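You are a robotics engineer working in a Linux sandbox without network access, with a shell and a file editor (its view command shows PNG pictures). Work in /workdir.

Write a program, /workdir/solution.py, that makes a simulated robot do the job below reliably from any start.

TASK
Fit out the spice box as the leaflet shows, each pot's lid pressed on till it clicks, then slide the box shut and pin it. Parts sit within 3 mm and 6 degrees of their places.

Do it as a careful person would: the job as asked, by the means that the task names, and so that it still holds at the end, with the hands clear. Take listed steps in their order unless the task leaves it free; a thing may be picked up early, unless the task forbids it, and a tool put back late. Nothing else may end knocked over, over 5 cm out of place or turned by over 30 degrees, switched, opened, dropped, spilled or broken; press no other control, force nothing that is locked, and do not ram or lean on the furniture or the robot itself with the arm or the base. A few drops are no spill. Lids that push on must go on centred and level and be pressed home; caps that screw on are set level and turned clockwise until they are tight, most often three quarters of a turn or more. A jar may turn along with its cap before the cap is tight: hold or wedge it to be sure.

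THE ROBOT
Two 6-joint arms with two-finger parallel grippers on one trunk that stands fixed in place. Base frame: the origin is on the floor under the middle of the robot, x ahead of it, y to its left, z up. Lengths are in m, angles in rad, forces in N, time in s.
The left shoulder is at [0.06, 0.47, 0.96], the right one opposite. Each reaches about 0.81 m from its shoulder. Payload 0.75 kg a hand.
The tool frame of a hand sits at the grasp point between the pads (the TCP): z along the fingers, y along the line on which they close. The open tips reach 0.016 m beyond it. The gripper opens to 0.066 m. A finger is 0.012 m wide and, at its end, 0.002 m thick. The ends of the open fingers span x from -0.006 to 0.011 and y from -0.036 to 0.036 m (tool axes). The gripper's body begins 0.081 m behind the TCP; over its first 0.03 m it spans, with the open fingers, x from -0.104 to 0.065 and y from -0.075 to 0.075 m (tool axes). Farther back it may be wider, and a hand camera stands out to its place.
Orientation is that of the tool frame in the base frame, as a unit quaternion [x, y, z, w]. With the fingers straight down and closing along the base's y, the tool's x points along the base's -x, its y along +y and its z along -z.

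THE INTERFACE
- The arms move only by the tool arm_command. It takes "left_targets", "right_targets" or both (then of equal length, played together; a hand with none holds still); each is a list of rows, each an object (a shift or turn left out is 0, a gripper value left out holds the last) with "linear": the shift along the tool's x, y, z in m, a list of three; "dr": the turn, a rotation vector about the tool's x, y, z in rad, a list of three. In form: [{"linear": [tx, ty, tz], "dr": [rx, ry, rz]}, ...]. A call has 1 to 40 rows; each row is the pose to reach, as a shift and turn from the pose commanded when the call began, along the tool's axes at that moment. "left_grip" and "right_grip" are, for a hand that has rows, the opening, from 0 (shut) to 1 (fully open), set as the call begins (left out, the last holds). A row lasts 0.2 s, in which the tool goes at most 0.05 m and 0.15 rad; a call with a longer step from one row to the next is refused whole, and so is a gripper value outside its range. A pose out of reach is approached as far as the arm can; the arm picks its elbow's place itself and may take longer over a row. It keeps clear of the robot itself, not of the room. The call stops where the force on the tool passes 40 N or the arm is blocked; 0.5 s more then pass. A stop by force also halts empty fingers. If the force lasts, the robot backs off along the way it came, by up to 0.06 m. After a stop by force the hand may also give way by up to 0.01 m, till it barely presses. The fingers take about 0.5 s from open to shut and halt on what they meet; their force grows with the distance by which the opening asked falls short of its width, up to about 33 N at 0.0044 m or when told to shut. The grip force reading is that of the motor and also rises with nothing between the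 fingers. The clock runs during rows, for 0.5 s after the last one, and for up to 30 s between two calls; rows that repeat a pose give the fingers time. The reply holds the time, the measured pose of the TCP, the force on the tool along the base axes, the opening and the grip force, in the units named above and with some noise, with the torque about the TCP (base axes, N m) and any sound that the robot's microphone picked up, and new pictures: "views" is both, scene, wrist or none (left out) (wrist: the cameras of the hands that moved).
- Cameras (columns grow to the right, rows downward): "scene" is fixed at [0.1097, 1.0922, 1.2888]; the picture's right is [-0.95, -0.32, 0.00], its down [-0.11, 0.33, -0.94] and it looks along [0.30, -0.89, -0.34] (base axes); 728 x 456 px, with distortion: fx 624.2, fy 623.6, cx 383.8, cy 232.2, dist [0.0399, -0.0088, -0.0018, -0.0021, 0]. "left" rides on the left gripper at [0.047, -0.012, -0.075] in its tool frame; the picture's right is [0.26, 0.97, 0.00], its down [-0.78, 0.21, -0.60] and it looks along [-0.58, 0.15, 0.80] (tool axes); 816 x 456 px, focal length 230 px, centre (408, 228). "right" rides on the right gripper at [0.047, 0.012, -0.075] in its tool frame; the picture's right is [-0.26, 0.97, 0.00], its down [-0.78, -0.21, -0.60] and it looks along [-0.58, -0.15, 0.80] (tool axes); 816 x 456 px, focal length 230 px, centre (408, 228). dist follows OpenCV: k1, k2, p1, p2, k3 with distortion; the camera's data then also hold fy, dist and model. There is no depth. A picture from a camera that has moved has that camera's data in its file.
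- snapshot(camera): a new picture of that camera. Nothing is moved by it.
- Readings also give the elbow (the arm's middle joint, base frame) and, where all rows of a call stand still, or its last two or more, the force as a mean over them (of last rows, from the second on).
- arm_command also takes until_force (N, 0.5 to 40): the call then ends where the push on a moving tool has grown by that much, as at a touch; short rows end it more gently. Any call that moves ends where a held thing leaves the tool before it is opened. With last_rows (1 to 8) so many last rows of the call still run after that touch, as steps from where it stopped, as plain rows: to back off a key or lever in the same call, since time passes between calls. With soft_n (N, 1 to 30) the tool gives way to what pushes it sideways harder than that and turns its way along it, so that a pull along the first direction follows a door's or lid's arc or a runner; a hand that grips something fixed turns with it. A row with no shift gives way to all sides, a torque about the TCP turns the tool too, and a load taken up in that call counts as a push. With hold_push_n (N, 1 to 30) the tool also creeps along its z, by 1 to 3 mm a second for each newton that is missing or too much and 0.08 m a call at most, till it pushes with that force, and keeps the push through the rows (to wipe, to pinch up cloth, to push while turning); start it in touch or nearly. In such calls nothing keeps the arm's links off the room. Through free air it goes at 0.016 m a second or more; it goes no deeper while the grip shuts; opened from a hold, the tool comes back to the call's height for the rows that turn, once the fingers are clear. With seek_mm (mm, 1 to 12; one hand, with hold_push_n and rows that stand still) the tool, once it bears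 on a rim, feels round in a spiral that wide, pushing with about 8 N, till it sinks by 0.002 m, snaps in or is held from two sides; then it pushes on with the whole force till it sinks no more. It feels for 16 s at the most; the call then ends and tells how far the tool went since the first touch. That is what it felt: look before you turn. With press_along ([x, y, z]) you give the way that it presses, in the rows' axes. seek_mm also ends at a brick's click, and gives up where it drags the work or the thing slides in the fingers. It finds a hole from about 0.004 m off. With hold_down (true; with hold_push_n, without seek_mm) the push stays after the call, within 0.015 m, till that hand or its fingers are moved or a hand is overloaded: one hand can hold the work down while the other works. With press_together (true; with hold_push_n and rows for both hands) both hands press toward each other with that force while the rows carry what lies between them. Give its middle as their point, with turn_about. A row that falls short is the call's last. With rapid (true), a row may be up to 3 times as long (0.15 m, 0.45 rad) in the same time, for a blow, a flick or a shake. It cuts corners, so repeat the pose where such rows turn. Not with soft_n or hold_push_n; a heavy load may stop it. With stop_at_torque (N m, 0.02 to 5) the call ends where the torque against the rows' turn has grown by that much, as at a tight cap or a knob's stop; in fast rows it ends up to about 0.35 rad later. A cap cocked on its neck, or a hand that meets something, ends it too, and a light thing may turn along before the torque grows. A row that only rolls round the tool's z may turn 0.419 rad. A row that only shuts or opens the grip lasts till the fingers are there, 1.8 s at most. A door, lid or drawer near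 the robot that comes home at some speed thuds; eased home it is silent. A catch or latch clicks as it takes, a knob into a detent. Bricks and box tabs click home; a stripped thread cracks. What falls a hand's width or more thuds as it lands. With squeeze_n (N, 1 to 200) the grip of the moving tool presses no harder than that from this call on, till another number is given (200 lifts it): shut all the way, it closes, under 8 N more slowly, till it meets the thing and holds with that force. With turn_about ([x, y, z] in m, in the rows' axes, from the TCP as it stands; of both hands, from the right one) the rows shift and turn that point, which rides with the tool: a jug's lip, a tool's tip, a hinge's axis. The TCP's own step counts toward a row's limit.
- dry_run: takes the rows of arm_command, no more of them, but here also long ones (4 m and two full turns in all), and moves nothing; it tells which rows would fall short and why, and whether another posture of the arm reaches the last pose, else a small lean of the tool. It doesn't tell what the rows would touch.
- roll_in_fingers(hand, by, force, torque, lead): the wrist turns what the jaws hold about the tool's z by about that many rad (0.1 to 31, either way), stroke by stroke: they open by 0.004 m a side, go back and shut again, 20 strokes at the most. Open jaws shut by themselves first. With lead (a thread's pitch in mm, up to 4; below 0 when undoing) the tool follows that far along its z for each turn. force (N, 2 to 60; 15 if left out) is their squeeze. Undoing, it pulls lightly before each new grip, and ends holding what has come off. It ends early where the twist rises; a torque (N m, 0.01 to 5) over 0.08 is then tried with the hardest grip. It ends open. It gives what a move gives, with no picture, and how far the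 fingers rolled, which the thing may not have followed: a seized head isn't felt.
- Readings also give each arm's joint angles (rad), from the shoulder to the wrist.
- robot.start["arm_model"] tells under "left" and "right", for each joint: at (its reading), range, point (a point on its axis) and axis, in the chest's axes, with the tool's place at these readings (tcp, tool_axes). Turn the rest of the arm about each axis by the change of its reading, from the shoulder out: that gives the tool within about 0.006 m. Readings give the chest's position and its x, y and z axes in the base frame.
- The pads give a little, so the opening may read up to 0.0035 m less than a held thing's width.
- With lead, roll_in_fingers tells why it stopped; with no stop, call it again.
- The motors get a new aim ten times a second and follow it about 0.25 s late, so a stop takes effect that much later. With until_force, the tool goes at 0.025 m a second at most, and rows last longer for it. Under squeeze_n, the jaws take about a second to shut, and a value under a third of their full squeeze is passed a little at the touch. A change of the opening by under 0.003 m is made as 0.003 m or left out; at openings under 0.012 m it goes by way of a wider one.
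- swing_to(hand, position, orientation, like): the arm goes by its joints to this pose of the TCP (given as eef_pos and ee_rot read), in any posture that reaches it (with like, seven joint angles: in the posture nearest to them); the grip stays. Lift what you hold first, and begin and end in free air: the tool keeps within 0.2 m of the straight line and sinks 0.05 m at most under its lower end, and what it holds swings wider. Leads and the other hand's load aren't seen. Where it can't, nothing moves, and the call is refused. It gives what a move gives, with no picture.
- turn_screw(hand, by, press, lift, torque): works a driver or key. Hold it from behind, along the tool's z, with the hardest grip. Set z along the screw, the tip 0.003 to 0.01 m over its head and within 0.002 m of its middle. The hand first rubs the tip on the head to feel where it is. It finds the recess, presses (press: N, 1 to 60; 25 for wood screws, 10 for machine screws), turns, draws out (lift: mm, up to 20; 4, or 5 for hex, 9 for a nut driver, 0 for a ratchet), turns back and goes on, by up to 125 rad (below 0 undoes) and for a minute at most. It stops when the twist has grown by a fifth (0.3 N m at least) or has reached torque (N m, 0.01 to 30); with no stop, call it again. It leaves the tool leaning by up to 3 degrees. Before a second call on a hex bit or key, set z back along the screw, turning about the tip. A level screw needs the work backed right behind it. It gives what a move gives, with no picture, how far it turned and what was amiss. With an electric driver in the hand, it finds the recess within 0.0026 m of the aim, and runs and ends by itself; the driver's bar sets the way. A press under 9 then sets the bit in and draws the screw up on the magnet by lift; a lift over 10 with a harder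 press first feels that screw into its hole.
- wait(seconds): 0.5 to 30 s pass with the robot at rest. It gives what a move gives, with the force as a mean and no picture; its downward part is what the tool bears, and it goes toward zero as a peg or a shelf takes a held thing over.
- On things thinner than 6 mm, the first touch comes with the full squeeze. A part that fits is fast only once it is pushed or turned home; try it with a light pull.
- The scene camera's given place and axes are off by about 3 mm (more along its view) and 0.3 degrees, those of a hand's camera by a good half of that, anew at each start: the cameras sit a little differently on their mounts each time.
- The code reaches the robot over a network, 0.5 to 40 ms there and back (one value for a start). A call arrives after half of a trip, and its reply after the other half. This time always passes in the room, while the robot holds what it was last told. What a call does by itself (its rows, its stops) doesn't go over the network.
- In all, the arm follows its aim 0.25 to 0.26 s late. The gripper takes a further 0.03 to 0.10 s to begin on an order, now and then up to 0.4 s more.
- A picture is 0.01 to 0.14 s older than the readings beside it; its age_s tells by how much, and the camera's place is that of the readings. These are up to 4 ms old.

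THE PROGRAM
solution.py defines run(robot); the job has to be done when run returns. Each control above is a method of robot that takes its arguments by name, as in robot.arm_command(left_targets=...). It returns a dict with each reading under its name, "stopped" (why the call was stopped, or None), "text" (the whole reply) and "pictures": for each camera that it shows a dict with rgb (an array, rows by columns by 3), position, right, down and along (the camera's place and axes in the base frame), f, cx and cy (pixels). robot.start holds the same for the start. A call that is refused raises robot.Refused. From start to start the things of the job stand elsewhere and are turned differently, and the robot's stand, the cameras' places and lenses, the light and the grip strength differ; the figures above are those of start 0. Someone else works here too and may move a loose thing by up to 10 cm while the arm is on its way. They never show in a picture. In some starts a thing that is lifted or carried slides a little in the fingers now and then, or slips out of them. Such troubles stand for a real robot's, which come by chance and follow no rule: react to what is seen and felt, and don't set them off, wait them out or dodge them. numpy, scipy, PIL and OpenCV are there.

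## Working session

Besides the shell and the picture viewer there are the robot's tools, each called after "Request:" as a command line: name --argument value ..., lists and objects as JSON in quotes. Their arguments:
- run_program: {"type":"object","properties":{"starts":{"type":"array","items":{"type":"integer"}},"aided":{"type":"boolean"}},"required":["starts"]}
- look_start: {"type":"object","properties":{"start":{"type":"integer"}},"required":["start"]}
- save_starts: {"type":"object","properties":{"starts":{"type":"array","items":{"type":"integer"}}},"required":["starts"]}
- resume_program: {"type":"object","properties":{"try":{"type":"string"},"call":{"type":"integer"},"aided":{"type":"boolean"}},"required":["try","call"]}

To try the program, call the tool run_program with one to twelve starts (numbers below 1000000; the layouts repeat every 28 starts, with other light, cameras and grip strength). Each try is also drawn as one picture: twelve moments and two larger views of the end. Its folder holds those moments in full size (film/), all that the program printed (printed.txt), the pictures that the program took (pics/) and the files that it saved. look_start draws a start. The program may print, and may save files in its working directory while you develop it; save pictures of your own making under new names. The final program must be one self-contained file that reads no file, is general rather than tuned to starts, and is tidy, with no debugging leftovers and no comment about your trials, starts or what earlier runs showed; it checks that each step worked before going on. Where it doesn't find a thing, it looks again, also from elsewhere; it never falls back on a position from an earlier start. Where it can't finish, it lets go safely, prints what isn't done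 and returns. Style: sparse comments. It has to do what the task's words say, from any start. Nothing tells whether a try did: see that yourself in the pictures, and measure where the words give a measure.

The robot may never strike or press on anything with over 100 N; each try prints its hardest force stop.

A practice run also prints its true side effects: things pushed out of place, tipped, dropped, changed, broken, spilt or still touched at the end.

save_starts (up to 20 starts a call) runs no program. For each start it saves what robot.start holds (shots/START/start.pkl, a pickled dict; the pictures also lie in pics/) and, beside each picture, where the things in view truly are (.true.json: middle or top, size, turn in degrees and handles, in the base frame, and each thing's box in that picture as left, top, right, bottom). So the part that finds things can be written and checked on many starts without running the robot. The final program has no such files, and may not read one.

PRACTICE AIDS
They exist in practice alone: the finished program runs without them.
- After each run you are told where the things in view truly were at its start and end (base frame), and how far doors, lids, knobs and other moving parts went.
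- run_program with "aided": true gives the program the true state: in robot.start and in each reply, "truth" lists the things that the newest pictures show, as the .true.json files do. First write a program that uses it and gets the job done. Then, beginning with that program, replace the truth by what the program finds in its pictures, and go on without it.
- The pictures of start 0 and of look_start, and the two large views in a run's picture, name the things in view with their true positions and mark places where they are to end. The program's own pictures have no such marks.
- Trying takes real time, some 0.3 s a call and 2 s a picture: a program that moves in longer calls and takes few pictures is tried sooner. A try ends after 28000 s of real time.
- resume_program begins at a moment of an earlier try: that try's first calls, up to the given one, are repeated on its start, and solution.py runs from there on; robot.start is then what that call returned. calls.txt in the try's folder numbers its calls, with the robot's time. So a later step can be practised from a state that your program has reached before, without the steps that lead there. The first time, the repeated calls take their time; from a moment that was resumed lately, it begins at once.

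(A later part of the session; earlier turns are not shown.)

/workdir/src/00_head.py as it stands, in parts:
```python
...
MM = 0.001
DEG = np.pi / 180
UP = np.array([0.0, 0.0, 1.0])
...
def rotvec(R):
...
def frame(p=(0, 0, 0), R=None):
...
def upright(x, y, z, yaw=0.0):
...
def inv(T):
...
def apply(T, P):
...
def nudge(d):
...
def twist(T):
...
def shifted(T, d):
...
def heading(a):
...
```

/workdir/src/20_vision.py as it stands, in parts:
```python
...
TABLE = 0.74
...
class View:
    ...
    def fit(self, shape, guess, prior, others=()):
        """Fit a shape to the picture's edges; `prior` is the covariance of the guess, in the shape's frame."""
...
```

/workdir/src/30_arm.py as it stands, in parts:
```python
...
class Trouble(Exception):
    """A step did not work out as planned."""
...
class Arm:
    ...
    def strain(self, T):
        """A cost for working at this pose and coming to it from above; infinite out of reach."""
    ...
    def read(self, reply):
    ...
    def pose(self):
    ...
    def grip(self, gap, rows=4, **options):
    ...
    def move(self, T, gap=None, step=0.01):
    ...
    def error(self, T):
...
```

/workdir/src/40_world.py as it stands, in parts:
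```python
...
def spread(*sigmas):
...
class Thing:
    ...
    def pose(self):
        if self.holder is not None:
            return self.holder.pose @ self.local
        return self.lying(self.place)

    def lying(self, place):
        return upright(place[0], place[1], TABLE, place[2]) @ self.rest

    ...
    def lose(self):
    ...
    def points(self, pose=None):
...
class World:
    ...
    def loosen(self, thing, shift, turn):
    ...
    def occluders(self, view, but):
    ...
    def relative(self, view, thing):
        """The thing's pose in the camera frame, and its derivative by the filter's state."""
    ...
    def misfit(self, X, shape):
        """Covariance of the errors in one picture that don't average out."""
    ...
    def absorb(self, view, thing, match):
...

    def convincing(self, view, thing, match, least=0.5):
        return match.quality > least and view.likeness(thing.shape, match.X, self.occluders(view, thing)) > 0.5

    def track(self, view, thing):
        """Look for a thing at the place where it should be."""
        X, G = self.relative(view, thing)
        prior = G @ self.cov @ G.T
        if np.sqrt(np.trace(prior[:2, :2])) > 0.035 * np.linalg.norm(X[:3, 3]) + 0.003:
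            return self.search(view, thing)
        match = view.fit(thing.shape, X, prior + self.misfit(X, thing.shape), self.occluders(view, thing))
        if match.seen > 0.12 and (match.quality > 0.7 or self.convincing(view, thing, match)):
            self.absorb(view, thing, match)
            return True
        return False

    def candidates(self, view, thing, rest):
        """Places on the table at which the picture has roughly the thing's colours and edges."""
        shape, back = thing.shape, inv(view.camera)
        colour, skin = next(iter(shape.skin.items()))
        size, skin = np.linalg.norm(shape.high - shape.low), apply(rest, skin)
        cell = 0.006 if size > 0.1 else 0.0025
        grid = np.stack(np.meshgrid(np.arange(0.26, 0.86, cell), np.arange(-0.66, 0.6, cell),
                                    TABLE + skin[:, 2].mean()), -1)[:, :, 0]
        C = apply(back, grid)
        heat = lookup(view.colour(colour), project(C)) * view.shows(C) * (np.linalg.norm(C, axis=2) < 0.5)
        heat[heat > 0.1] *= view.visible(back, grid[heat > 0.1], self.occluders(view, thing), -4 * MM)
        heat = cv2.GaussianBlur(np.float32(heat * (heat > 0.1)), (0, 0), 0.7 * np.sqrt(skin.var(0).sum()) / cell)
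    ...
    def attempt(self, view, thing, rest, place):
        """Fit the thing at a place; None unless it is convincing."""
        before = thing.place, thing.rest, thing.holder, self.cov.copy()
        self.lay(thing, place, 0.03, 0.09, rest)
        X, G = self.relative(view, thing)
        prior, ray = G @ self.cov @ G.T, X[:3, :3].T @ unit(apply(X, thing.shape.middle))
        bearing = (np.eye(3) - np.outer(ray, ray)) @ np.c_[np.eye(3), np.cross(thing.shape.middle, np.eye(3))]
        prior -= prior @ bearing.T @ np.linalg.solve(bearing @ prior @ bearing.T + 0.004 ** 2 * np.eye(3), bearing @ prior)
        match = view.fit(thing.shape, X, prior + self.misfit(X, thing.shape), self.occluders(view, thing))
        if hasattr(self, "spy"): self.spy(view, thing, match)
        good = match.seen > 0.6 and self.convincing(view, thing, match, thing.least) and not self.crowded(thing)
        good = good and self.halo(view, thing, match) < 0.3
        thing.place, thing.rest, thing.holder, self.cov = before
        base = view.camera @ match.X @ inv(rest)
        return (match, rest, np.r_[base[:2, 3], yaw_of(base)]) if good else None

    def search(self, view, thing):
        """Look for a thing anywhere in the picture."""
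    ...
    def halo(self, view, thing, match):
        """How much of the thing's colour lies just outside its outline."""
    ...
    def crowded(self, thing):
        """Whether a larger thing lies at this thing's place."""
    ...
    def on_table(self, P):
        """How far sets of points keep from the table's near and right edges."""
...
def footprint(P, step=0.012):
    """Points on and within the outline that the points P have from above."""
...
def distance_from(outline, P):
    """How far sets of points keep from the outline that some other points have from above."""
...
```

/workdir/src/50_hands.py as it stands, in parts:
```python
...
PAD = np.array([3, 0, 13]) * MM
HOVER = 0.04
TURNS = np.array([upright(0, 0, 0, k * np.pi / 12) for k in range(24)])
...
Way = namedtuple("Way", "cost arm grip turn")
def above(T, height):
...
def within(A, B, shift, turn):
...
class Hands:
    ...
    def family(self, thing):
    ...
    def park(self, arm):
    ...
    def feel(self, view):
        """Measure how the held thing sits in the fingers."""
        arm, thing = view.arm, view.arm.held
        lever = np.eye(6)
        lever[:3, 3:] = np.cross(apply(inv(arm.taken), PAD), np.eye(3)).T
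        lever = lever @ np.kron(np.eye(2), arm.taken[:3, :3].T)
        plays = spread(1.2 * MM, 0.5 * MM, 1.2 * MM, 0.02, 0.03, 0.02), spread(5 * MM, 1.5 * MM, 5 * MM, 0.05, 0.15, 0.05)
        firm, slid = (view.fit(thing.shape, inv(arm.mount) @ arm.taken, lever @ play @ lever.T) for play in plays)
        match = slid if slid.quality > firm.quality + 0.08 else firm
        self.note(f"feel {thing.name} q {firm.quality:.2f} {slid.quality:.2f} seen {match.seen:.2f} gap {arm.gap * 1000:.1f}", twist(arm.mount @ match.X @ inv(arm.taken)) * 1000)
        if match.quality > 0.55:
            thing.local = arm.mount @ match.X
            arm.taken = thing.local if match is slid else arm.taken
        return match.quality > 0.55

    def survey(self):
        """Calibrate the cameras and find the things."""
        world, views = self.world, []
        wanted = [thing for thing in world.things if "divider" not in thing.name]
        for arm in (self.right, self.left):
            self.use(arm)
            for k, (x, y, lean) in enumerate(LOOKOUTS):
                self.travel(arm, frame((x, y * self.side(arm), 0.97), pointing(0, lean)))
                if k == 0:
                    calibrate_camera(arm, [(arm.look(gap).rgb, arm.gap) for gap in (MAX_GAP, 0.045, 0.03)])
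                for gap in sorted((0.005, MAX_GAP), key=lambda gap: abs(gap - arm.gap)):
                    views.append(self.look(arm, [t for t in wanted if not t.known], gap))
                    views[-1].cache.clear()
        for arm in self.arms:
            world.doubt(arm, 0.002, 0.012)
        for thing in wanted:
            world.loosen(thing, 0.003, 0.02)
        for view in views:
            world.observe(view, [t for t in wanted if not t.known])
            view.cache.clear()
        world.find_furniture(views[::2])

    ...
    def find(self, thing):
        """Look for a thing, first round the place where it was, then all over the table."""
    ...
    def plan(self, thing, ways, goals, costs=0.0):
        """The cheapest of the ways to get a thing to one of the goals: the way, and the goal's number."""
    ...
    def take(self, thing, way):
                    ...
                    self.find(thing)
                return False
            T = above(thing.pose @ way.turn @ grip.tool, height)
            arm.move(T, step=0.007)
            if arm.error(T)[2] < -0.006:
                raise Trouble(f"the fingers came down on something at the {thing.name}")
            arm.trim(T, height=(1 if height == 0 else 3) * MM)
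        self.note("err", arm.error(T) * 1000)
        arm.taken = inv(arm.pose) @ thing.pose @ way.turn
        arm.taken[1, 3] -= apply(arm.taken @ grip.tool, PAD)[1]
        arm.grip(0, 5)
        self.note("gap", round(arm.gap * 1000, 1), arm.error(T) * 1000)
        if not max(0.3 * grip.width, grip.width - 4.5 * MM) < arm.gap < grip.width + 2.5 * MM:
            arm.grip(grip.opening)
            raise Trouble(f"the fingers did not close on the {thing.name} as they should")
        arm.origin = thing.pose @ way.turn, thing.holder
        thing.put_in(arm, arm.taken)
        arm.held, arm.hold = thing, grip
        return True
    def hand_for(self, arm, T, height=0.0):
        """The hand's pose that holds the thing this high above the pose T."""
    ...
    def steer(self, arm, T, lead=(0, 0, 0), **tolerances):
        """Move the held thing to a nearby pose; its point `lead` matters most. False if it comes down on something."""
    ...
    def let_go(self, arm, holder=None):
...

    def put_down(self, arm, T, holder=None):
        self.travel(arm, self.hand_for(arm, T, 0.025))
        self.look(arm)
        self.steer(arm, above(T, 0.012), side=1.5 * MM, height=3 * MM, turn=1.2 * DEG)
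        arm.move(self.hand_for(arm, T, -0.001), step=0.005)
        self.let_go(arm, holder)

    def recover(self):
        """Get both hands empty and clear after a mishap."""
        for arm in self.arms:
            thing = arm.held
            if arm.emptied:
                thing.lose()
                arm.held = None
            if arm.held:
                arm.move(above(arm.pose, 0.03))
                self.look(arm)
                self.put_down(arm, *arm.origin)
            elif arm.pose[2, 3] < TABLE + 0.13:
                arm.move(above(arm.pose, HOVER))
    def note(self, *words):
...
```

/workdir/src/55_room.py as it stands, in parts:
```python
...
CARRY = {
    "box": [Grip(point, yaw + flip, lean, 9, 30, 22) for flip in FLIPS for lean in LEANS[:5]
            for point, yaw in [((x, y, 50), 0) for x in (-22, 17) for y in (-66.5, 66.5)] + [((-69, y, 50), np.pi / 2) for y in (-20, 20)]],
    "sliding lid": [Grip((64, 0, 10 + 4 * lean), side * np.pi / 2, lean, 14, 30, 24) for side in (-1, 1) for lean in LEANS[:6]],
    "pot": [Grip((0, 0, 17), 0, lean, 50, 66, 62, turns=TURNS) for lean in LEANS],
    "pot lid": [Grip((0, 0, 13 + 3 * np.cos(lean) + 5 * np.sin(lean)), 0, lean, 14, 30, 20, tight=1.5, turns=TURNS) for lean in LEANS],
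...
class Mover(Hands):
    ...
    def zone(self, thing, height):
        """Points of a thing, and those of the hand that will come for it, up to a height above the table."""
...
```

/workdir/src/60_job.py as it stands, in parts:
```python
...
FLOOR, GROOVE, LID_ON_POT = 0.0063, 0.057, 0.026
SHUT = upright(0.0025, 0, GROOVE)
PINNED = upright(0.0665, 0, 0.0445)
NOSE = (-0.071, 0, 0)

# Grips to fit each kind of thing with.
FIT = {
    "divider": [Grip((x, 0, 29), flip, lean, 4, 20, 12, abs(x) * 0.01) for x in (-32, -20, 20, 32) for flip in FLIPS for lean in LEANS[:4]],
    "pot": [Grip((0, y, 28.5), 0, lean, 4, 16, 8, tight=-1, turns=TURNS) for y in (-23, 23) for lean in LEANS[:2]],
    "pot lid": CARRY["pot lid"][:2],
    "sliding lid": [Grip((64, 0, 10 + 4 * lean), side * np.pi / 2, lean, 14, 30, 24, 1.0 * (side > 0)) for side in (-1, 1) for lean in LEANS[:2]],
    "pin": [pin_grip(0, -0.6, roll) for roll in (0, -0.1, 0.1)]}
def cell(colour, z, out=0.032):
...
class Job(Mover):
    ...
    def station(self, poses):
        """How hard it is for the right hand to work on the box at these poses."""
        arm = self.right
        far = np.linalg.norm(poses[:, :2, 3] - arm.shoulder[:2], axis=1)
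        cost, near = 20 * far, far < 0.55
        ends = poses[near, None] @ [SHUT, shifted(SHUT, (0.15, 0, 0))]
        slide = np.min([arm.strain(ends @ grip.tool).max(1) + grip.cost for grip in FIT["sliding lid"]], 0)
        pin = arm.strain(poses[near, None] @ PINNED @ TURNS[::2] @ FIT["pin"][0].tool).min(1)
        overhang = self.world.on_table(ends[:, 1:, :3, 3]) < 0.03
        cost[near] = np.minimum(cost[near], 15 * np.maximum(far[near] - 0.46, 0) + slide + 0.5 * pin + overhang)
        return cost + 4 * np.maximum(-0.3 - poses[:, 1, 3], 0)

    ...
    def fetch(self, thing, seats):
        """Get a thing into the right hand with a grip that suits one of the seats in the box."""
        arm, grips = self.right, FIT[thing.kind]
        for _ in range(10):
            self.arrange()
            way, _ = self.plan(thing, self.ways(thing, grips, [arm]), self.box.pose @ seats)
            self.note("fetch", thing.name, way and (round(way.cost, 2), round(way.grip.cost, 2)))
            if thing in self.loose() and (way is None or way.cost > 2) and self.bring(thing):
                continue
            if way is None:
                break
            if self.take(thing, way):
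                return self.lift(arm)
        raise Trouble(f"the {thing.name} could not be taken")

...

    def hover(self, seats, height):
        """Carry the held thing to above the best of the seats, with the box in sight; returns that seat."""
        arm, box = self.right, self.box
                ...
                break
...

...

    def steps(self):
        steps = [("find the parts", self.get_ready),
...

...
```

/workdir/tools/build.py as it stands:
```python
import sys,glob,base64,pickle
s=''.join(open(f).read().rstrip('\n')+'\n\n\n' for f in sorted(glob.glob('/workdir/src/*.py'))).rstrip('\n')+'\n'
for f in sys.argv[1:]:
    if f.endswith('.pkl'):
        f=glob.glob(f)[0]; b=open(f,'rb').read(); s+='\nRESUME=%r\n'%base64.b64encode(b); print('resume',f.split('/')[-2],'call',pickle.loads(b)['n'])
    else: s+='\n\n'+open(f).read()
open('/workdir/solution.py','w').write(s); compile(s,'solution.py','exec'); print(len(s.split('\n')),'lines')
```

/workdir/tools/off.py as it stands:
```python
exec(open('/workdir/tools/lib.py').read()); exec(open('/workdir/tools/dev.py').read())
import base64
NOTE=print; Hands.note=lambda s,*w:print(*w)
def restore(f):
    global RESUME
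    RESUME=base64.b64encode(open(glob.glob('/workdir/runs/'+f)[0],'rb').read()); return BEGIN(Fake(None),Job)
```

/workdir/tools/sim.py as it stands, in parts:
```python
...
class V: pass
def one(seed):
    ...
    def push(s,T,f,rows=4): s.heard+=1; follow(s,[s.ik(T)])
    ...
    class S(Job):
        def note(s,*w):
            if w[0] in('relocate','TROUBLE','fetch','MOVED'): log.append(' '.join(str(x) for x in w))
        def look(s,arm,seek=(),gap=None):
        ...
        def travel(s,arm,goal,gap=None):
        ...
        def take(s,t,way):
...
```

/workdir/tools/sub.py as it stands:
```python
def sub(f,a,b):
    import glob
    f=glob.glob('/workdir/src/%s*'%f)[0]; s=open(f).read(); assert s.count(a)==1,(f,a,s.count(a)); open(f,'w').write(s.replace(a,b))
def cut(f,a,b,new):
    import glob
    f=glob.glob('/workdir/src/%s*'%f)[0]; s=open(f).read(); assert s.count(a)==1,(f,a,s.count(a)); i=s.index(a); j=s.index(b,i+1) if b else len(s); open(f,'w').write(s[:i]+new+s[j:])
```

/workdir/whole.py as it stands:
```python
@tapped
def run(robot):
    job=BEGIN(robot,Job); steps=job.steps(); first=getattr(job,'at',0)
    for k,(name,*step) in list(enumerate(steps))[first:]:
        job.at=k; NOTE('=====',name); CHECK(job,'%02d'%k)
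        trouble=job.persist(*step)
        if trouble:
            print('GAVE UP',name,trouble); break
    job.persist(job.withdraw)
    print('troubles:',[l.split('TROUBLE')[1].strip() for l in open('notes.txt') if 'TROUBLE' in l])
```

View /workdir/v/a.png

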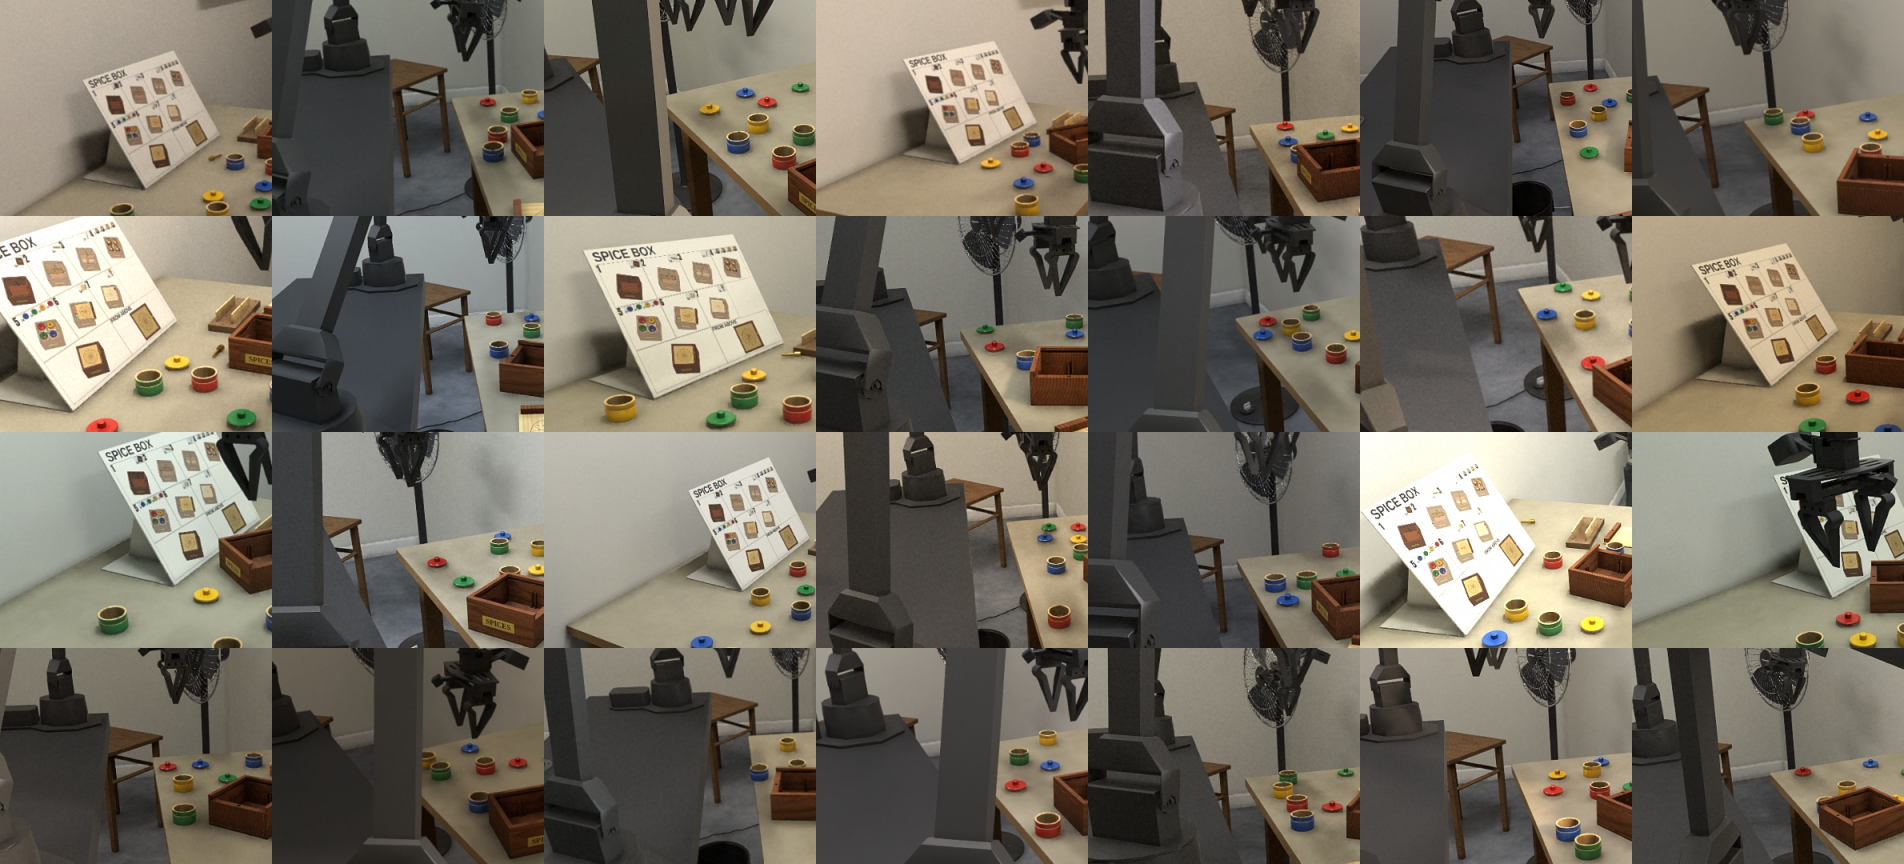

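```bash
cd /workdir && export OMP_NUM_THREADS=1 OPENBLAS_NUM_THREADS=1 && cat > /tmp/st.py <<'E'
exec(open('/workdir/tools/off.py').read())
J=restore('016_start56/ck_01.pkl')
w=J.world
for t in w.things: print(t.name,t.place*1000)
print(w.corner,twist(w.stand))
for yaw in (75,90,105,120,-75,-90):
    print(yaw,[ (x,y,round(float(J.station(upright(x,y,TABLE,yaw*DEG)[None])[0]),2)) for x in (.44,.47) for y in(-.2,-.25,-.3,-.35,-.45)])
box=J.box
ways=J.ways(box,CARRY['box'],J.arms,spare=2.5); print(len(ways))
for yaw in (90,105,-75):
  for y in (-.25,-.3,-.35):
    G=upright(.45,y,TABLE,yaw*DEG)
    c=[way.cost+way.arm.strain(G@way.grip.tool) for way in ways]; 
    P=apply(G,footprint(box.points(np.eye(4))))
    print(yaw,y,np.min(c[:24]),np.min(c),[(t.name,round(float(distance_from(J.zone(t,.079),P)),3)) for t in w.things if t is not box and distance_from(J.zone(t,.079),P)<.03], w.on_table(P))
E
python3 /tmp/st.py
```

```text
box [ 465.6 -234.    55.4]
rack [ 602.6 -349.1    1.6]
sliding lid [  457.   -458.9 -2837.5]
red pot [460.1 -80.    0. ]
yellow pot [505.4 197.8   0. ]
green pot [698.2 269.6   0. ]
blue pot [571.3 -81.1   0. ]
red pot lid [391.  209.9   0. ]
yellow pot lid [552.4 111.7   0. ]
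green pot lid [434.4 112.8   0. ]
blue pot lid [453.3  22.6   0. ]
pin [ 641.9 -116.1 1109.7]
lower divider [ 582.6 -349.1 1572.4]
upper divider [ 622.6 -349.1 1572.4]
[ 0.3 -0.6] [ 0.7 -0.1  0.7  0.   0.  -0.1]
75 [(0.44, -0.2, 9.32), (0.44, -0.25, 8.78), (0.44, -0.3, 0.73), (0.44, -0.35, 0.52), (0.44, -0.45, 0.74), (0.47, -0.2, 9.82), (0.47, -0.25, 9.3), (0.47, -0.3, 1.46), (0.47, -0.35, 0.79), (0.47, -0.45, 0.74)]
90 [(0.44, -0.2, 9.32), (0.44, -0.25, 0.69), (0.44, -0.3, 0.31), (0.44, -0.35, 0.34), (0.44, -0.45, 0.73), (0.47, -0.2, 9.82), (0.47, -0.25, 1.28), (0.47, -0.3, 0.48), (0.47, -0.35, 0.37), (0.47, -0.45, 0.73)]
105 [(0.44, -0.2, 0.74), (0.44, -0.25, 0.25), (0.44, -0.3, 0.14), (0.44, -0.35, 0.33), (0.44, -0.45, 0.72), (0.47, -0.2, 1.39), (0.47, -0.25, 0.43), (0.47, -0.3, 0.14), (0.47, -0.35, 0.33), (0.47, -0.45, 0.72)]
120 [(0.44, -0.2, 1.28), (0.44, -0.25, 1.13), (0.44, -0.3, 1.12), (0.44, -0.35, 1.32), (0.44, -0.45, 1.73), (0.47, -0.2, 0.76), (0.47, -0.25, 0.2), (0.47, -0.3, 0.12), (0.47, -0.35, 0.32), (0.47, -0.45, 0.72)]
-75 [(0.44, -0.2, 1.21), (0.44, -0.25, 1.11), (0.44, -0.3, 1.12), (0.44, -0.35, 1.32), (0.44, -0.45, 2.56), (0.47, -0.2, 1.58), (0.47, -0.25, 1.19), (0.47, -0.3, 1.12), (0.47, -0.35, 1.32), (0.47, -0.45, 2.59)]
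-90 [(0.44, -0.2, 1.22), (0.44, -0.25, 1.12), (0.44, -0.3, 1.11), (0.44, -0.35, 1.31), (0.44, -0.45, 2.73), (0.47, -0.2, 1.59), (0.47, -0.25, 1.2), (0.47, -0.3, 1.12), (0.47, -0.35, 1.31), (0.47, -0.45, 2.72)]
56
90 -0.25 0.07048626706702836 0.07048626706702836 [('red pot', 0.029), ('blue pot', 0.0), ('pin', 0.0)] 0.030999997675418722
90 -0.3 0.07496885806489867 0.07496885806489867 [('sliding lid', 0.004), ('pin', 0.007)] 0.030999997675418722
90 -0.35 0.07981170554773412 0.07981170554773412 [('sliding lid', 0.0)] 0.030999997675418722
105 -0.25 0.08182602627135954 0.08182602627135954 [('red pot', 0.018), ('blue pot', 0.006), ('pin', 0.0)] 0.014370181945862759
105 -0.3 0.08622487287951239 0.08622487287951239 [('sliding lid', 0.013), ('blue pot', 0.03), ('pin', 0.003)] 0.014370181945862759
105 -0.35 0.0910097463104382 0.0910097463104382 [('sliding lid', 0.0)] 0.014370181945862759
-75 -0.25 0.06763003507276509 0.06763003507276509 [('red pot', 0.018), ('blue pot', 0.008), ('pin', 0.0)] 0.015897737830634306
-75 -0.3 0.06328688752054357 0.06328688752054357 [('sliding lid', 0.012), ('pin', 0.008)] 0.015897737830634306
-75 -0.35 0.05842575962830136 0.05842575962830136 [('sliding lid', 0.0)] 0.015897737830634306
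```

```bash
cd /workdir && cp -r src /tmp/src_bak_016 && cat > /tmp/ed.py <<'E'
exec(open('/workdir/tools/sub.py').read())
# tracking
cut('40','    def track(self, view, thing):','    def candidates(','''    def track(self, view, thing):
        """Look for a thing at the place where it should be, or a little beside it if it was pushed."""
        X, G = self.relative(view, thing)
        prior, others = G @ self.cov @ G.T, self.occluders(view, thing)
        if np.sqrt(np.trace(prior[:2, :2])) > 0.035 * np.linalg.norm(X[:3, 3]) + 0.003:
            return self.search(view, thing)
        prior += self.misfit(X, thing.shape)
        match = view.fit(thing.shape, X, prior, others)
        shove = np.zeros(3)
        if match.quality < 0.8 and match.seen > 0.3:
            own = G[:, thing.index] * (0.005, 0.005, 0.05 * bool(thing.turns))
            pushed = view.fit(thing.shape, X, prior + own @ own.T, others)
            if pushed.quality > max(match.quality + 0.1, thing.least):
                match, shove = pushed, (0.005, 0.05)
        likeness = view.likeness(thing.shape, match.X, others)
        if hasattr(self, "note") and (np.linalg.norm(X[:3, 3]) < 0.17 and (match.quality < 0.7 or likeness < 0.5) or any(shove)): self.note("  track", thing.name, f"q {match.quality:.2f} seen {match.seen:.2f} like {likeness:.2f}", any(shove) and twist(inv(X) @ match.X) * 1000)
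        if match.seen > 0.12 and (match.quality > 0.7 or match.quality > 0.5 and likeness > 0.5):
            self.loosen(thing, *shove[:2])
            self.absorb(view, thing, match)
            return True
        return False

''')
sub('40','''    def convincing(self, view, thing, match, least=0.5):
        return match.quality > least and view.likeness(thing.shape, match.X, self.occluders(view, thing)) > 0.5

''','')
sub('40','''        good = match.seen > 0.6 and self.convincing(view, thing, match, thing.least) and not self.crowded(thing)
        good = good and self.halo(view, thing, match) < 0.3
''','''        good = (match.seen > 0.6 and match.quality > thing.least and not self.crowded(thing)
                and view.likeness(thing.shape, match.X, others) > 0.5 and self.halo(view, thing, match) < 0.3)
''')
sub('40','''        match = view.fit(thing.shape, X, prior + self.misfit(X, thing.shape), self.occluders(view, thing))
        if hasattr(self, "spy")''','''        others = self.occluders(view, thing)
        match = view.fit(thing.shape, X, prior + self.misfit(X, thing.shape), others)
        if hasattr(self, "spy")''')
# feel
cut('50','        plays = spread(1.2 * MM, 0.5 * MM','    def survey(','''        plays = spread(1.2 * MM, 0.5 * MM, 1.2 * MM, 0.012, 0.03, 0.012), spread(5 * MM, 0.8 * MM, 5 * MM, 0.012, 0.15, 0.012)
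        others = self.world.occluders(view, thing)
        firm, slid = (view.fit(thing.shape, inv(arm.mount) @ arm.taken, lever @ play @ lever.T, others) for play in plays)
        for match in (firm, slid):
            match.quality *= np.abs(rotvec(arm.mount @ match.X @ inv(arm.taken))[::2]).max() < 0.06
        match = slid if slid.quality > firm.quality + 0.08 else firm
        self.note(f"feel {thing.name} q {firm.quality:.2f} {slid.quality:.2f} seen {match.seen:.2f} gap {arm.gap * 1000:.1f}", twist(arm.mount @ match.X @ inv(arm.taken)) * 1000)
        if match.quality > 0.55:
            thing.local = arm.mount @ match.X
            arm.taken = thing.local if match is slid else arm.taken
        return match.quality > 0.55

''')
sub('50','''        arm.taken = inv(arm.pose) @ thing.pose @ way.turn
        arm.taken[1, 3] -= apply(arm.taken @ grip.tool, PAD)[1]
''','''        missed = twist(frame(-PAD) @ inv(arm.pose) @ thing.pose @ way.turn @ grip.tool @ frame(PAD))
        arm.taken = frame(PAD) @ nudge(missed * (1, 0, 1, 0, 1, 0)) @ frame(-PAD) @ inv(grip.tool)
''')
E
python3 /tmp/ed.py; sed -n 1,12p /dev/null; grep -n "convincing" src/*.py tools/*.py; cat runs/016_start56/printed.txt | head -30
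```

```text
src/40_world.py:183:        """Fit the thing at a place; None unless it is convincing."""
GAVE UP fit the upper divider the fingers did not close on the upper divider as they should
troubles: ['the upper divider does not go down', 'the fingers did not close on the upper divider as they should', 'the fingers did not close on the upper divider as they should', 'the fingers did not close on the upper divider as they should', 'the fingers did not close on the upper divider as they should', 'the fingers did not close on the upper divider as they should']
```

```bash
cd /workdir && cat > /tmp/ed.py <<'E'
exec(open('/workdir/tools/sub.py').read())
sub('40','''        if self.holder is not None:
            return self.holder.pose @ self.local
        return self.lying(self.place)
''','''        if self.holder is not None:
            return self.holder.pose @ self.local
        if self.place is None:
            raise Trouble(f"the {self.name} is out of sight")
        return self.lying(self.place)
''')
cut('50','    def put_down(self, arm, T, holder=None):','    def note(','''    def put_down(self, arm, T, holder=None):
        self.travel(arm, self.hand_for(arm, T, 0.025))
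        for attempt in range(5):
            self.look(arm)
            aim = shifted(T, attempt * 0.6 * MM * heading(2.4 * attempt))
            self.steer(arm, above(aim, 0.014), side=(0.5 if arm.held.kind == "divider" else 1.5) * MM, height=3 * MM)
            goal = self.hand_for(arm, aim, -0.001)
            arm.move(goal, step=0.005)
            if arm.error(goal)[2] > -0.007:
                break
            self.note("put_down stuck", arm.error(goal) * 1000)
        self.let_go(arm, holder)

    def put_back(self, arm):
        arm.move(above(arm.pose, 0.03))
        self.look(arm)
        self.put_down(arm, *arm.origin)

''')
sub('60','1.0 * (side > 0))','2.0 * (side > 0))')
sub('60','''NOSE = (-0.071, 0, 0)
''','''OUTSIDE = shifted(SHUT, (0.15, 0, 0.0025))
NOSE = (-0.071, 0, 0)
''')
sub('60','[SHUT, shifted(SHUT, (0.15, 0, 0))]','[SHUT, OUTSIDE]')
sub('60','''        arm, grips = self.right, FIT[thing.kind]
        for _ in range(10):
''','''        arm, grips = self.right, FIT[thing.kind]
        if arm.held:
            if not self.box.known:
                self.find(self.box)
            if self.best_seat(seats) is not None:
                return
            self.put_back(arm)
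        for _ in range(10):
''')
cut('60','    def hover(self, seats, height):','    def steps(self):','''    def best_seat(self, seats):
        arm = self.right
        _, k = self.plan(arm.held, [Way(0, arm, arm.hold, None)], self.box.pose @ seats)
        return None if k is None else seats[k]

    def hover(self, seats, height):
        """Carry the held thing to above the best of the seats, with the box in sight; returns that seat."""
        arm, box = self.right, self.box
        for _ in range(4):
            planned, seat = box.pose, self.best_seat(seats)
            if seat is None:
                break
            self.travel(arm, self.hand_for(arm, planned @ seat, height))
            if box not in self.look(arm, [box]).seen:
                self.find(box)
            elif within(planned, box.pose, 0.008, 0.1):
                return seat
        raise Trouble(f"the {arm.held.name} could not be brought over the box")

    def watch(self, seat):
        """Look while the held thing may be touching the box; returns how far it is from its seat."""
        self.world.loosen(self.box, 0.6 * MM, 0.005)
        view = self.look(self.right, [self.box])
        self.note("rel", self.offset(seat) * 1000, self.box in view.seen, self.box.place * 1000)
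        return self.offset(seat)

    def offset(self, seat):
        return twist(inv(self.box.pose @ seat) @ self.right.held.pose)

    def insert(self, seats, heights):
        """Lower the held thing into the box in stages, looking between them; returns the seat."""
        arm, box = self.right, self.box
        for _ in range(3):
            seat = self.hover(seats, heights[0])
            for k, height in enumerate(heights[1:]):
                sank = self.steer(arm, above(box.pose @ seat, height), height=3 * MM)
                self.watch(seat)
                if not sank:
                    self.note("stuck")
                    break
            else:
                return seat
            for height in heights[k::-1]:
                self.steer(arm, above(box.pose @ seat, height), height=3 * MM)
        raise Trouble(f"the {arm.held.name} does not go in")

    def press(self, seat, forces, until_heard=False):
        """Push the held thing down on to its seat, harder and harder; returns how high it stays."""
        arm, heard = self.right, self.right.heard
        goal = self.hand_for(arm, self.box.pose @ seat)
        for force in forces:
            arm.push(goal, -force * UP)
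            self.note("push", force, arm.error(goal) * 1000)
            if until_heard and arm.heard > heard:
                break
        arm.push(goal, 0 * UP)
        return self.watch(seat)[2]

    def leave(self, seat):
        """Let go of the held thing in the box, where it settles at the height of its seat."""
        thing = self.right.held
        self.let_go(self.right, self.box)
        thing.local = frame((*thing.local[:2, 3], seat[2, 3]), seat[:3, :3])

    def confirm(self, thing, seat, play):
        """Check that a part sits in its seat."""
        if thing not in self.look(self.right, [self.box, thing]).seen:
            self.find(thing)
        self.note("confirm", thing.name, thing.holder and (thing.local[:3, 3] - seat[:3, 3]) * 1000)
        if thing.holder is not self.box or np.linalg.norm((thing.local - seat)[:2, 3]) > play:
            raise Trouble(f"the {thing.name} is not in its place")

    def fit_divider(self, name, yaw):
        divider, seats = self.things[name], upright(-0.0025, 0, FLOOR, yaw) @ TURNS[::12]
        if divider.holder is not self.box:
            self.fetch(divider, seats)
            seat = self.insert(seats, (0.085, 0.07, 0.045, 0.03, 0.01))
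            self.right.origin = None
            if self.press(seat, (2, 5)) > 4.5 * MM:
                self.press(seat, (8, 12))
            self.leave(seat)
        self.confirm(divider, seats[0], 3 * MM)

    def set_pot(self, colour):
        pot, seats = self.things[f"{colour} pot"], cell(colour, FLOOR, 0.0335) @ TURNS
        self.fetch(pot, seats)
        seat = self.insert(seats, (0.08, 0.045, 0.01))
        self.right.move(self.hand_for(self.right, self.box.pose @ seat, -0.001), step=0.005)
        self.leave(seat)
        self.confirm(pot, seat, 8 * MM)

    def press_lid(self, colour):
        arm, box, pot, lid = self.right, self.box, self.things[f"{colour} pot"], self.things[f"{colour} pot lid"]
        if lid.holder is box:
            return self.confirm(lid, cell(colour, FLOOR + LID_ON_POT), 8 * MM)
        seats = upright(*pot.local[:2, 3], FLOOR + LID_ON_POT) @ TURNS
        self.fetch(lid, seats)
        heard = arm.heard
        seat = self.insert(seats, (0.055, 0.03, 0.01, 0.003))
        if self.press(seat, (8, 14, 20, 26), True) > 1.5 * MM and arm.heard == heard:
            raise Trouble(f"the {lid.name} did not click")
        arm.origin = None
        seat = frame(cell(colour, FLOOR + LID_ON_POT)[:3, 3], seat[:3, :3])
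        for _ in range(3):
            if np.hypot(*self.offset(seat)[:2]) > 0.9 * MM:
                self.steer(arm, box.pose @ above(seat, self.offset(seat)[2]), side=0.5 * MM)
                self.watch(seat)
        self.leave(seat)
        pot.local = upright(*lid.local[:2, 3], FLOOR)
        self.confirm(lid, seat, 2.5 * MM)

    def advance(self, x, z=0.0):
        """Move the held sliding lid along the grooves until it is x short of shut; False if the box gives way instead."""
        self.steer(self.right, self.box.pose @ shifted(SHUT, (x, 0, z)), NOSE, side=1.0 * MM, height=1.0 * MM)
        return self.watch(SHUT)[0] < x + 3.5 * MM

    def thread(self):
        """Get the held sliding lid's nose into the grooves."""
        for z in np.array([2.5, 1.5, 3.5, 0.5, 4.5]) * MM:
            self.hover(OUTSIDE[None], 0.0)
            if all(self.advance(x, z - sink * MM) for x, sink in ((0.147, 0), (0.143, 0), (0.135, 1), (0.12, 2))):
                return
            self.advance(0.15, z)
        raise Trouble("the sliding lid does not go into its grooves")

    def slide_shut(self):
        arm, cover = self.right, self.things["sliding lid"]
        if cover.holder is self.box:
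            way, _ = self.plan(cover, self.ways(cover, FIT[cover.kind], [arm], self.family(self.box)), self.box.pose @ SHUT[None])
            if way is None or not self.take(cover, way):
                raise Trouble("the sliding lid could not be taken again")
        else:
            self.fetch(cover, OUTSIDE[None])
            self.thread()
        arm.origin = None
        for x in (0.09, 0.05, 0.015, 0.0, -0.002):
            if x < self.offset(SHUT)[0] + 1 * MM and not self.advance(x):
                break
        self.leave(SHUT)
        self.confirm(cover, SHUT, 2.5 * MM)

    def pin_it(self):
        arm, pin = self.right, self.things["pin"]
        if pin.holder is not self.box:
            self.fetch(pin, PINNED @ TURNS)
            seat = self.insert(PINNED @ TURNS, (0.05, 0.036, 0.033, 0.025, 0.015, 0.003))
            if self.press(seat, (4, 8, 14)) > 4 * MM:
                raise Trouble("the pin does not go down")
            self.leave(seat)
        self.confirm(pin, PINNED, 3 * MM)

    def recover(self):
        """Get the hands clear after a mishap, and empty but for a divider, which is safest where it is."""
        for arm in self.arms:
            if arm.held and arm.origin is None:
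                self.let_go(arm, self.box)
            if arm.emptied:
                arm.held.lose()
                arm.held = None
            if arm.held and arm.held.kind != "divider":
                self.put_back(arm)
            elif arm.pose[2, 3] < TABLE + 0.13:
                arm.move(above(arm.pose, HOVER))

    def persist(self, step, *arguments):
        """Try a step until it works; returns the last trouble if it does not."""
        for _ in range(6):
            try:
                self.recover()
                return step(*arguments)
            except Trouble as trouble:
                last = trouble
                self.note("TROUBLE", trouble)
        return last

    def withdraw(self):
        for arm in self.arms:
            if arm.held:
                self.put_back(arm)
            self.park(arm)

''')
E
python3 /tmp/ed.py; export OMP_NUM_THREADS=1 OPENBLAS_NUM_THREADS=1; time python3 tools/sim.py
```

```text
0 ok 6s {'calls': 277, 'looks': 151, 'takes': 21, 'moved': 0} box moves 1 troubles 0 box [434.0, -294.0, 90]
1 ok 6s {'calls': 261, 'looks': 143, 'takes': 19, 'moved': 0} box moves 1 troubles 0 box [506.0, -168.0, -120]
2 ok 8s {'calls': 279, 'looks': 151, 'takes': 21, 'moved': 0} box moves 1 troubles 0 box [434.0, -316.0, 90]
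3 ok 7s {'calls': 279, 'looks': 151, 'takes': 21, 'moved': 0} box moves 1 troubles 0 box [402.0, -190.0, 105]
4 ok 8s {'calls': 273, 'looks': 147, 'takes': 20, 'moved': 0} box moves 0 troubles 0 box [408.0, -114.0, -89]
5 ok 7s {'calls': 271, 'looks': 147, 'takes': 20, 'moved': 0} box moves 1 troubles 0 box [456.0, -222.0, -135]
6 ok 7s {'calls': 291, 'looks': 155, 'takes': 22, 'moved': 0} box moves 1 troubles 0 box [452.0, -258.0, 105]
7 ok 7s {'calls': 265, 'looks': 147, 'takes': 20, 'moved': 0} box moves 1 troubles 0 box [384.0, -258.0, 90]
8 ok 8s {'calls': 271, 'looks': 147, 'takes': 20, 'moved': 0} box moves 1 troubles 0 box [402.0, -114.0, -105]
9 ok 7s {'calls': 277, 'looks': 151, 'takes': 21, 'moved': 0} box moves 1 troubles 0 box [452.0, -276.0, 105]
10 ok 8s {'calls': 293, 'looks': 155, 'takes': 22, 'moved': 0} box moves 1 troubles 0 box [420.0, -298.0, 90]
11 ok 8s {'calls': 285, 'looks': 151, 'takes': 21, 'moved': 0} box moves 1 troubles 0 box [452.0, -132.0, -105]
12 ok 7s {'calls': 279, 'looks': 151, 'takes': 21, 'moved': 0} box moves 1 troubles 0 box [452.0, -258.0, 105]
13 ok 7s {'calls': 269, 'looks': 147, 'takes': 20, 'moved': 0} box moves 1 troubles 0 box [510.0, -546.0, 180]
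14 ok 8s {'calls': 285, 'looks': 151, 'takes': 21, 'moved': 0} box moves 1 troubles 0 box [402.0, -118.0, -105]
15 ok 8s {'calls': 291, 'looks': 155, 'takes': 22, 'moved': 0} box moves 1 troubles 0 box [434.0, -388.0, 90]
16 ok 8s {'calls': 299, 'looks': 159, 'takes': 23, 'moved': 0} box moves 1 troubles 0 box [452.0, -280.0, 105]
17 ok 7s {'calls': 271, 'looks': 147, 'takes': 20, 'moved': 0} box moves 1 troubles 0 box [456.0, -118.0, 135]
18 ok 8s {'calls': 281, 'looks': 151, 'takes': 21, 'moved': 0} box moves 1 troubles 0 box [420.0, -190.0, -120]
19 ok 7s {'calls': 283, 'looks': 151, 'takes': 21, 'moved': 0} box moves 1 troubles 0 box [402.0, -428.0, 90]
20 ok 8s {'calls': 298, 'looks': 155, 'takes': 22, 'moved': 0} box moves 1 troubles 0 box [384.0, -118.0, -90]
21 ok 7s {'calls': 273, 'looks': 147, 'takes': 20, 'moved': 0} box moves 1 troubles 0 box [402.0, -258.0, 105]
22 ok 7s {'calls': 259, 'looks': 143, 'takes': 19, 'moved': 0} box moves 1 troubles 0 box [402.0, -186.0, 180]
23 ok 8s {'calls': 279, 'looks': 151, 'takes': 21, 'moved': 0} box moves 1 troubles 0 box [420.0, -186.0, 120]
24 ok 8s {'calls': 285, 'looks': 151, 'takes': 21, 'moved': 0} box moves 1 troubles 0 box [384.0, -288.0, 90]
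25 ok 7s {'calls': 259, 'looks': 143, 'takes': 19, 'moved': 0} box moves 1 troubles 0 box [492.0, -150.0, -120]
26 ok 7s {'calls': 267, 'looks': 147, 'takes': 20, 'moved': 0} box moves 1 troubles 0 box [470.0, -384.0, 90]
27 ok 8s {'calls': 299, 'looks': 159, 'takes': 23, 'moved': 0} box moves 1 troubles 0 box [434.0, -316.0, 90]
real	1m46.707s
user	3m27.727s
sys	0m0.691s
```

```bash
cd /workdir && python3 tools/build.py tools/dev.py whole.py
```

```text
1776 lines
```

Request:
run_program --starts '[84,85,93,96]'

```text
start 84: the program ran to its end; ended at 1239 s after 756 calls; force stops 0; side effects: none; picture: runs/017_start84/film.png
truly, at the start (base frame, m): spice box middle [0.467, -0.235, 0.774], turned 3.0 degrees; slotted divider middle [0.585, -0.35, 0.765], turned -90.0 degrees; slotted divider middle [0.625, -0.35, 0.765], turned -90.0 degrees; red spice pot middle [0.462, -0.081, 0.756], turned 21.0 degrees; yellow spice pot middle [0.508, 0.197, 0.756], turned -118.0 degrees; green spice pot middle [0.701, 0.268, 0.756], turned 33.0 degrees; blue spice pot middle [0.574, -0.082, 0.756], turned -138.0 degrees; sliding lid middle [0.459, -0.459, 0.749], turned -163.0 degrees; locking pin middle [0.647, -0.118, 0.747], turned 153.0 degrees; red pot lid middle [0.393, 0.209, 0.751], turned -176.0 degrees; yellow pot lid middle [0.555, 0.111, 0.751], turned 56.0 degrees; green pot lid middle [0.437, 0.112, 0.751], turned 103.0 degrees; blue pot lid middle [0.456, 0.022, 0.751], turned -163.0 degrees
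truly, at the end (base frame, m): spice box middle [0.466, -0.349, 0.774], turned 93.0 degrees; sliding lid middle [0.466, -0.347, 0.806], turned 93.0 degrees; locking pin middle [0.462, -0.283, 0.807], turned 51.0 degrees; yellow pot lid middle [0.433, -0.321, 0.783], turned 104.0 degrees; blue pot lid middle [0.497, -0.318, 0.783], turned 94.0 degrees
troubles: ['the upper divider does not go in']

start 85: the program ran to its end; ended at 747 s after 396 calls; force stops 0; side effects: none; picture: runs/017_start85/film.png
truly, at the start (base frame, m): spice box middle [0.523, -0.093, 0.774], turned -85.0 degrees; slotted divider middle [0.585, -0.35, 0.765], turned -90.0 degrees; slotted divider middle [0.625, -0.35, 0.765], turned -90.0 degrees; red spice pot middle [0.427, 0.037, 0.756], turned -171.0 degrees; yellow spice pot middle [0.581, 0.284, 0.756], turned -166.0 degrees; green spice pot middle [0.486, 0.159, 0.756], turned 117.0 degrees; blue spice pot middle [0.397, -0.052, 0.756], turned -159.0 degrees; sliding lid middle [0.45, -0.335, 0.749], turned 168.0 degrees; locking pin middle [0.535, -0.497, 0.747], turned 152.0 degrees; red pot lid middle [0.451, 0.295, 0.751], turned 88.0 degrees; yellow pot lid middle [0.569, 0.049, 0.751], turned -138.0 degrees; green pot lid middle [0.673, 0.142, 0.751], turned -99.0 degrees; blue pot lid middle [0.592, 0.154, 0.751], turned -175.0 degrees
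truly, at the end (base frame, m): spice box middle [0.537, -0.141, 0.774], turned -141.0 degrees; slotted divider middle [0.539, -0.139, 0.793], turned -140.0 degrees; slotted divider middle [0.625, -0.35, 0.765], turned -90.0 degrees; red spice pot middle [0.427, 0.037, 0.756], turned -171.0 degrees; yellow spice pot middle [0.581, 0.284, 0.756], turned -166.0 degrees; green spice pot middle [0.486, 0.159, 0.756], turned 117.0 degrees; blue spice pot middle [0.397, -0.052, 0.756], turned -159.0 degrees; sliding lid middle [0.45, -0.335, 0.749], turned 168.0 degrees; locking pin middle [0.535, -0.497, 0.747], turned 152.0 degrees; red pot lid middle [0.451, 0.295, 0.751], turned 88.0 degrees; yellow pot lid middle [0.569, 0.049, 0.751], turned -138.0 degrees; green pot lid middle [0.673, 0.142, 0.751], turned -99.0 degrees; blue pot lid middle [0.592, 0.154, 0.751], turned -175.0 degrees
GAVE UP fit the lower divider the lower divider is nowhere to be seen
troubles: ['the lower divider does not go in', 'the lower divider does not go in', 'the lower divider is nowhere to be seen', 'the lower divider is nowhere to be seen', 'the lower divider is nowhere to be seen', 'the lower divider is nowhere to be seen']

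start 93: the program ran to its end; ended at 353 s after 202 calls; force stops 0; side effects: none; picture: runs/017_start93/film.png
truly, at the start (base frame, m): spice box middle [0.457, -0.226, 0.774], turned 103.0 degrees; slotted divider middle [0.585, -0.35, 0.765], turned -90.0 degrees; slotted divider middle [0.625, -0.35, 0.765], turned -90.0 degrees; red spice pot middle [0.46, 0.032, 0.756], turned 39.0 degrees; yellow spice pot middle [0.73, 0.17, 0.756], turned 107.0 degrees; green spice pot middle [0.573, 0.027, 0.756], turned -109.0 degrees; blue spice pot middle [0.431, -0.058, 0.756], turned -113.0 degrees; sliding lid middle [0.463, -0.468, 0.749], turned -68.0 degrees; locking pin middle [0.633, -0.248, 0.747], turned -52.0 degrees; red pot lid middle [0.485, 0.287, 0.751], turned -152.0 degrees; yellow pot lid middle [0.631, -0.089, 0.751], turned 38.0 degrees; green pot lid middle [0.564, 0.108, 0.751], turned -13.0 degrees; blue pot lid middle [0.433, 0.198, 0.751], turned -96.0 degrees
truly, at the end (base frame, m): spice box middle [0.434, -0.27, 0.774], turned 91.0 degrees; slotted divider middle [0.434, -0.272, 0.765], turned -89.0 degrees; slotted divider middle [0.434, -0.273, 0.765], turned 1.0 degrees; red spice pot middle [0.399, -0.307, 0.762], turned -123.0 degrees; yellow spice pot middle [0.73, 0.17, 0.756], turned 107.0 degrees; green spice pot middle [0.573, 0.027, 0.756], turned -109.0 degrees; blue spice pot middle [0.431, -0.058, 0.756], turned -113.0 degrees; sliding lid middle [0.483, -0.526, 0.749], turned -67.0 degrees; locking pin middle [0.633, -0.248, 0.747], turned -52.0 degrees; red pot lid middle [0.485, 0.287, 0.751], turned -152.0 degrees; yellow pot lid middle [0.631, -0.089, 0.751], turned 38.0 degrees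; green pot lid middle [0.564, 0.108, 0.751], turned -13.0 degrees; blue pot lid middle [0.433, 0.198, 0.751], turned -96.0 degrees
GAVE UP set in the yellow pot the yellow pot could not be taken
troubles: ['the yellow pot could not be taken', 'the yellow pot could not be taken', 'the yellow pot could not be taken', 'the yellow pot could not be taken', 'the yellow pot could not be taken', 'the yellow pot could not be taken']

start 96: the program ran to its end; ended at 1233 s after 724 calls; force stops 0; side effects: none; picture: runs/017_start96/film.png
truly, at the start (base frame, m): spice box middle [0.463, -0.236, 0.774], turned 105.0 degrees; slotted divider middle [0.585, -0.35, 0.765], turned -90.0 degrees; slotted divider middle [0.625, -0.35, 0.765], turned -90.0 degrees; red spice pot middle [0.61, -0.133, 0.756], turned -130.0 degrees; yellow spice pot middle [0.452, 0.096, 0.756], turned -169.0 degrees; green spice pot middle [0.632, 0.191, 0.756], turned 106.0 degrees; blue spice pot middle [0.555, 0.011, 0.756], turned -46.0 degrees; sliding lid middle [0.463, -0.445, 0.749], turned -119.0 degrees; locking pin middle [0.652, -0.376, 0.747], turned 20.0 degrees; red pot lid middle [0.411, -0.084, 0.751], turned -8.0 degrees; yellow pot lid middle [0.518, 0.247, 0.751], turned -91.0 degrees; green pot lid middle [0.464, 0.325, 0.751], turned 129.0 degrees; blue pot lid middle [0.381, 0.175, 0.751], turned 33.0 degrees
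truly, at the end (base frame, m): spice box middle [0.452, -0.252, 0.774], turned 105.0 degrees; sliding lid middle [0.451, -0.25, 0.806], turned 105.0 degrees; blue pot lid middle [0.475, -0.215, 0.783], turned -104.0 degrees
troubles: ['the fingers came down on something at the pin', 'the pin is not in its place']
```

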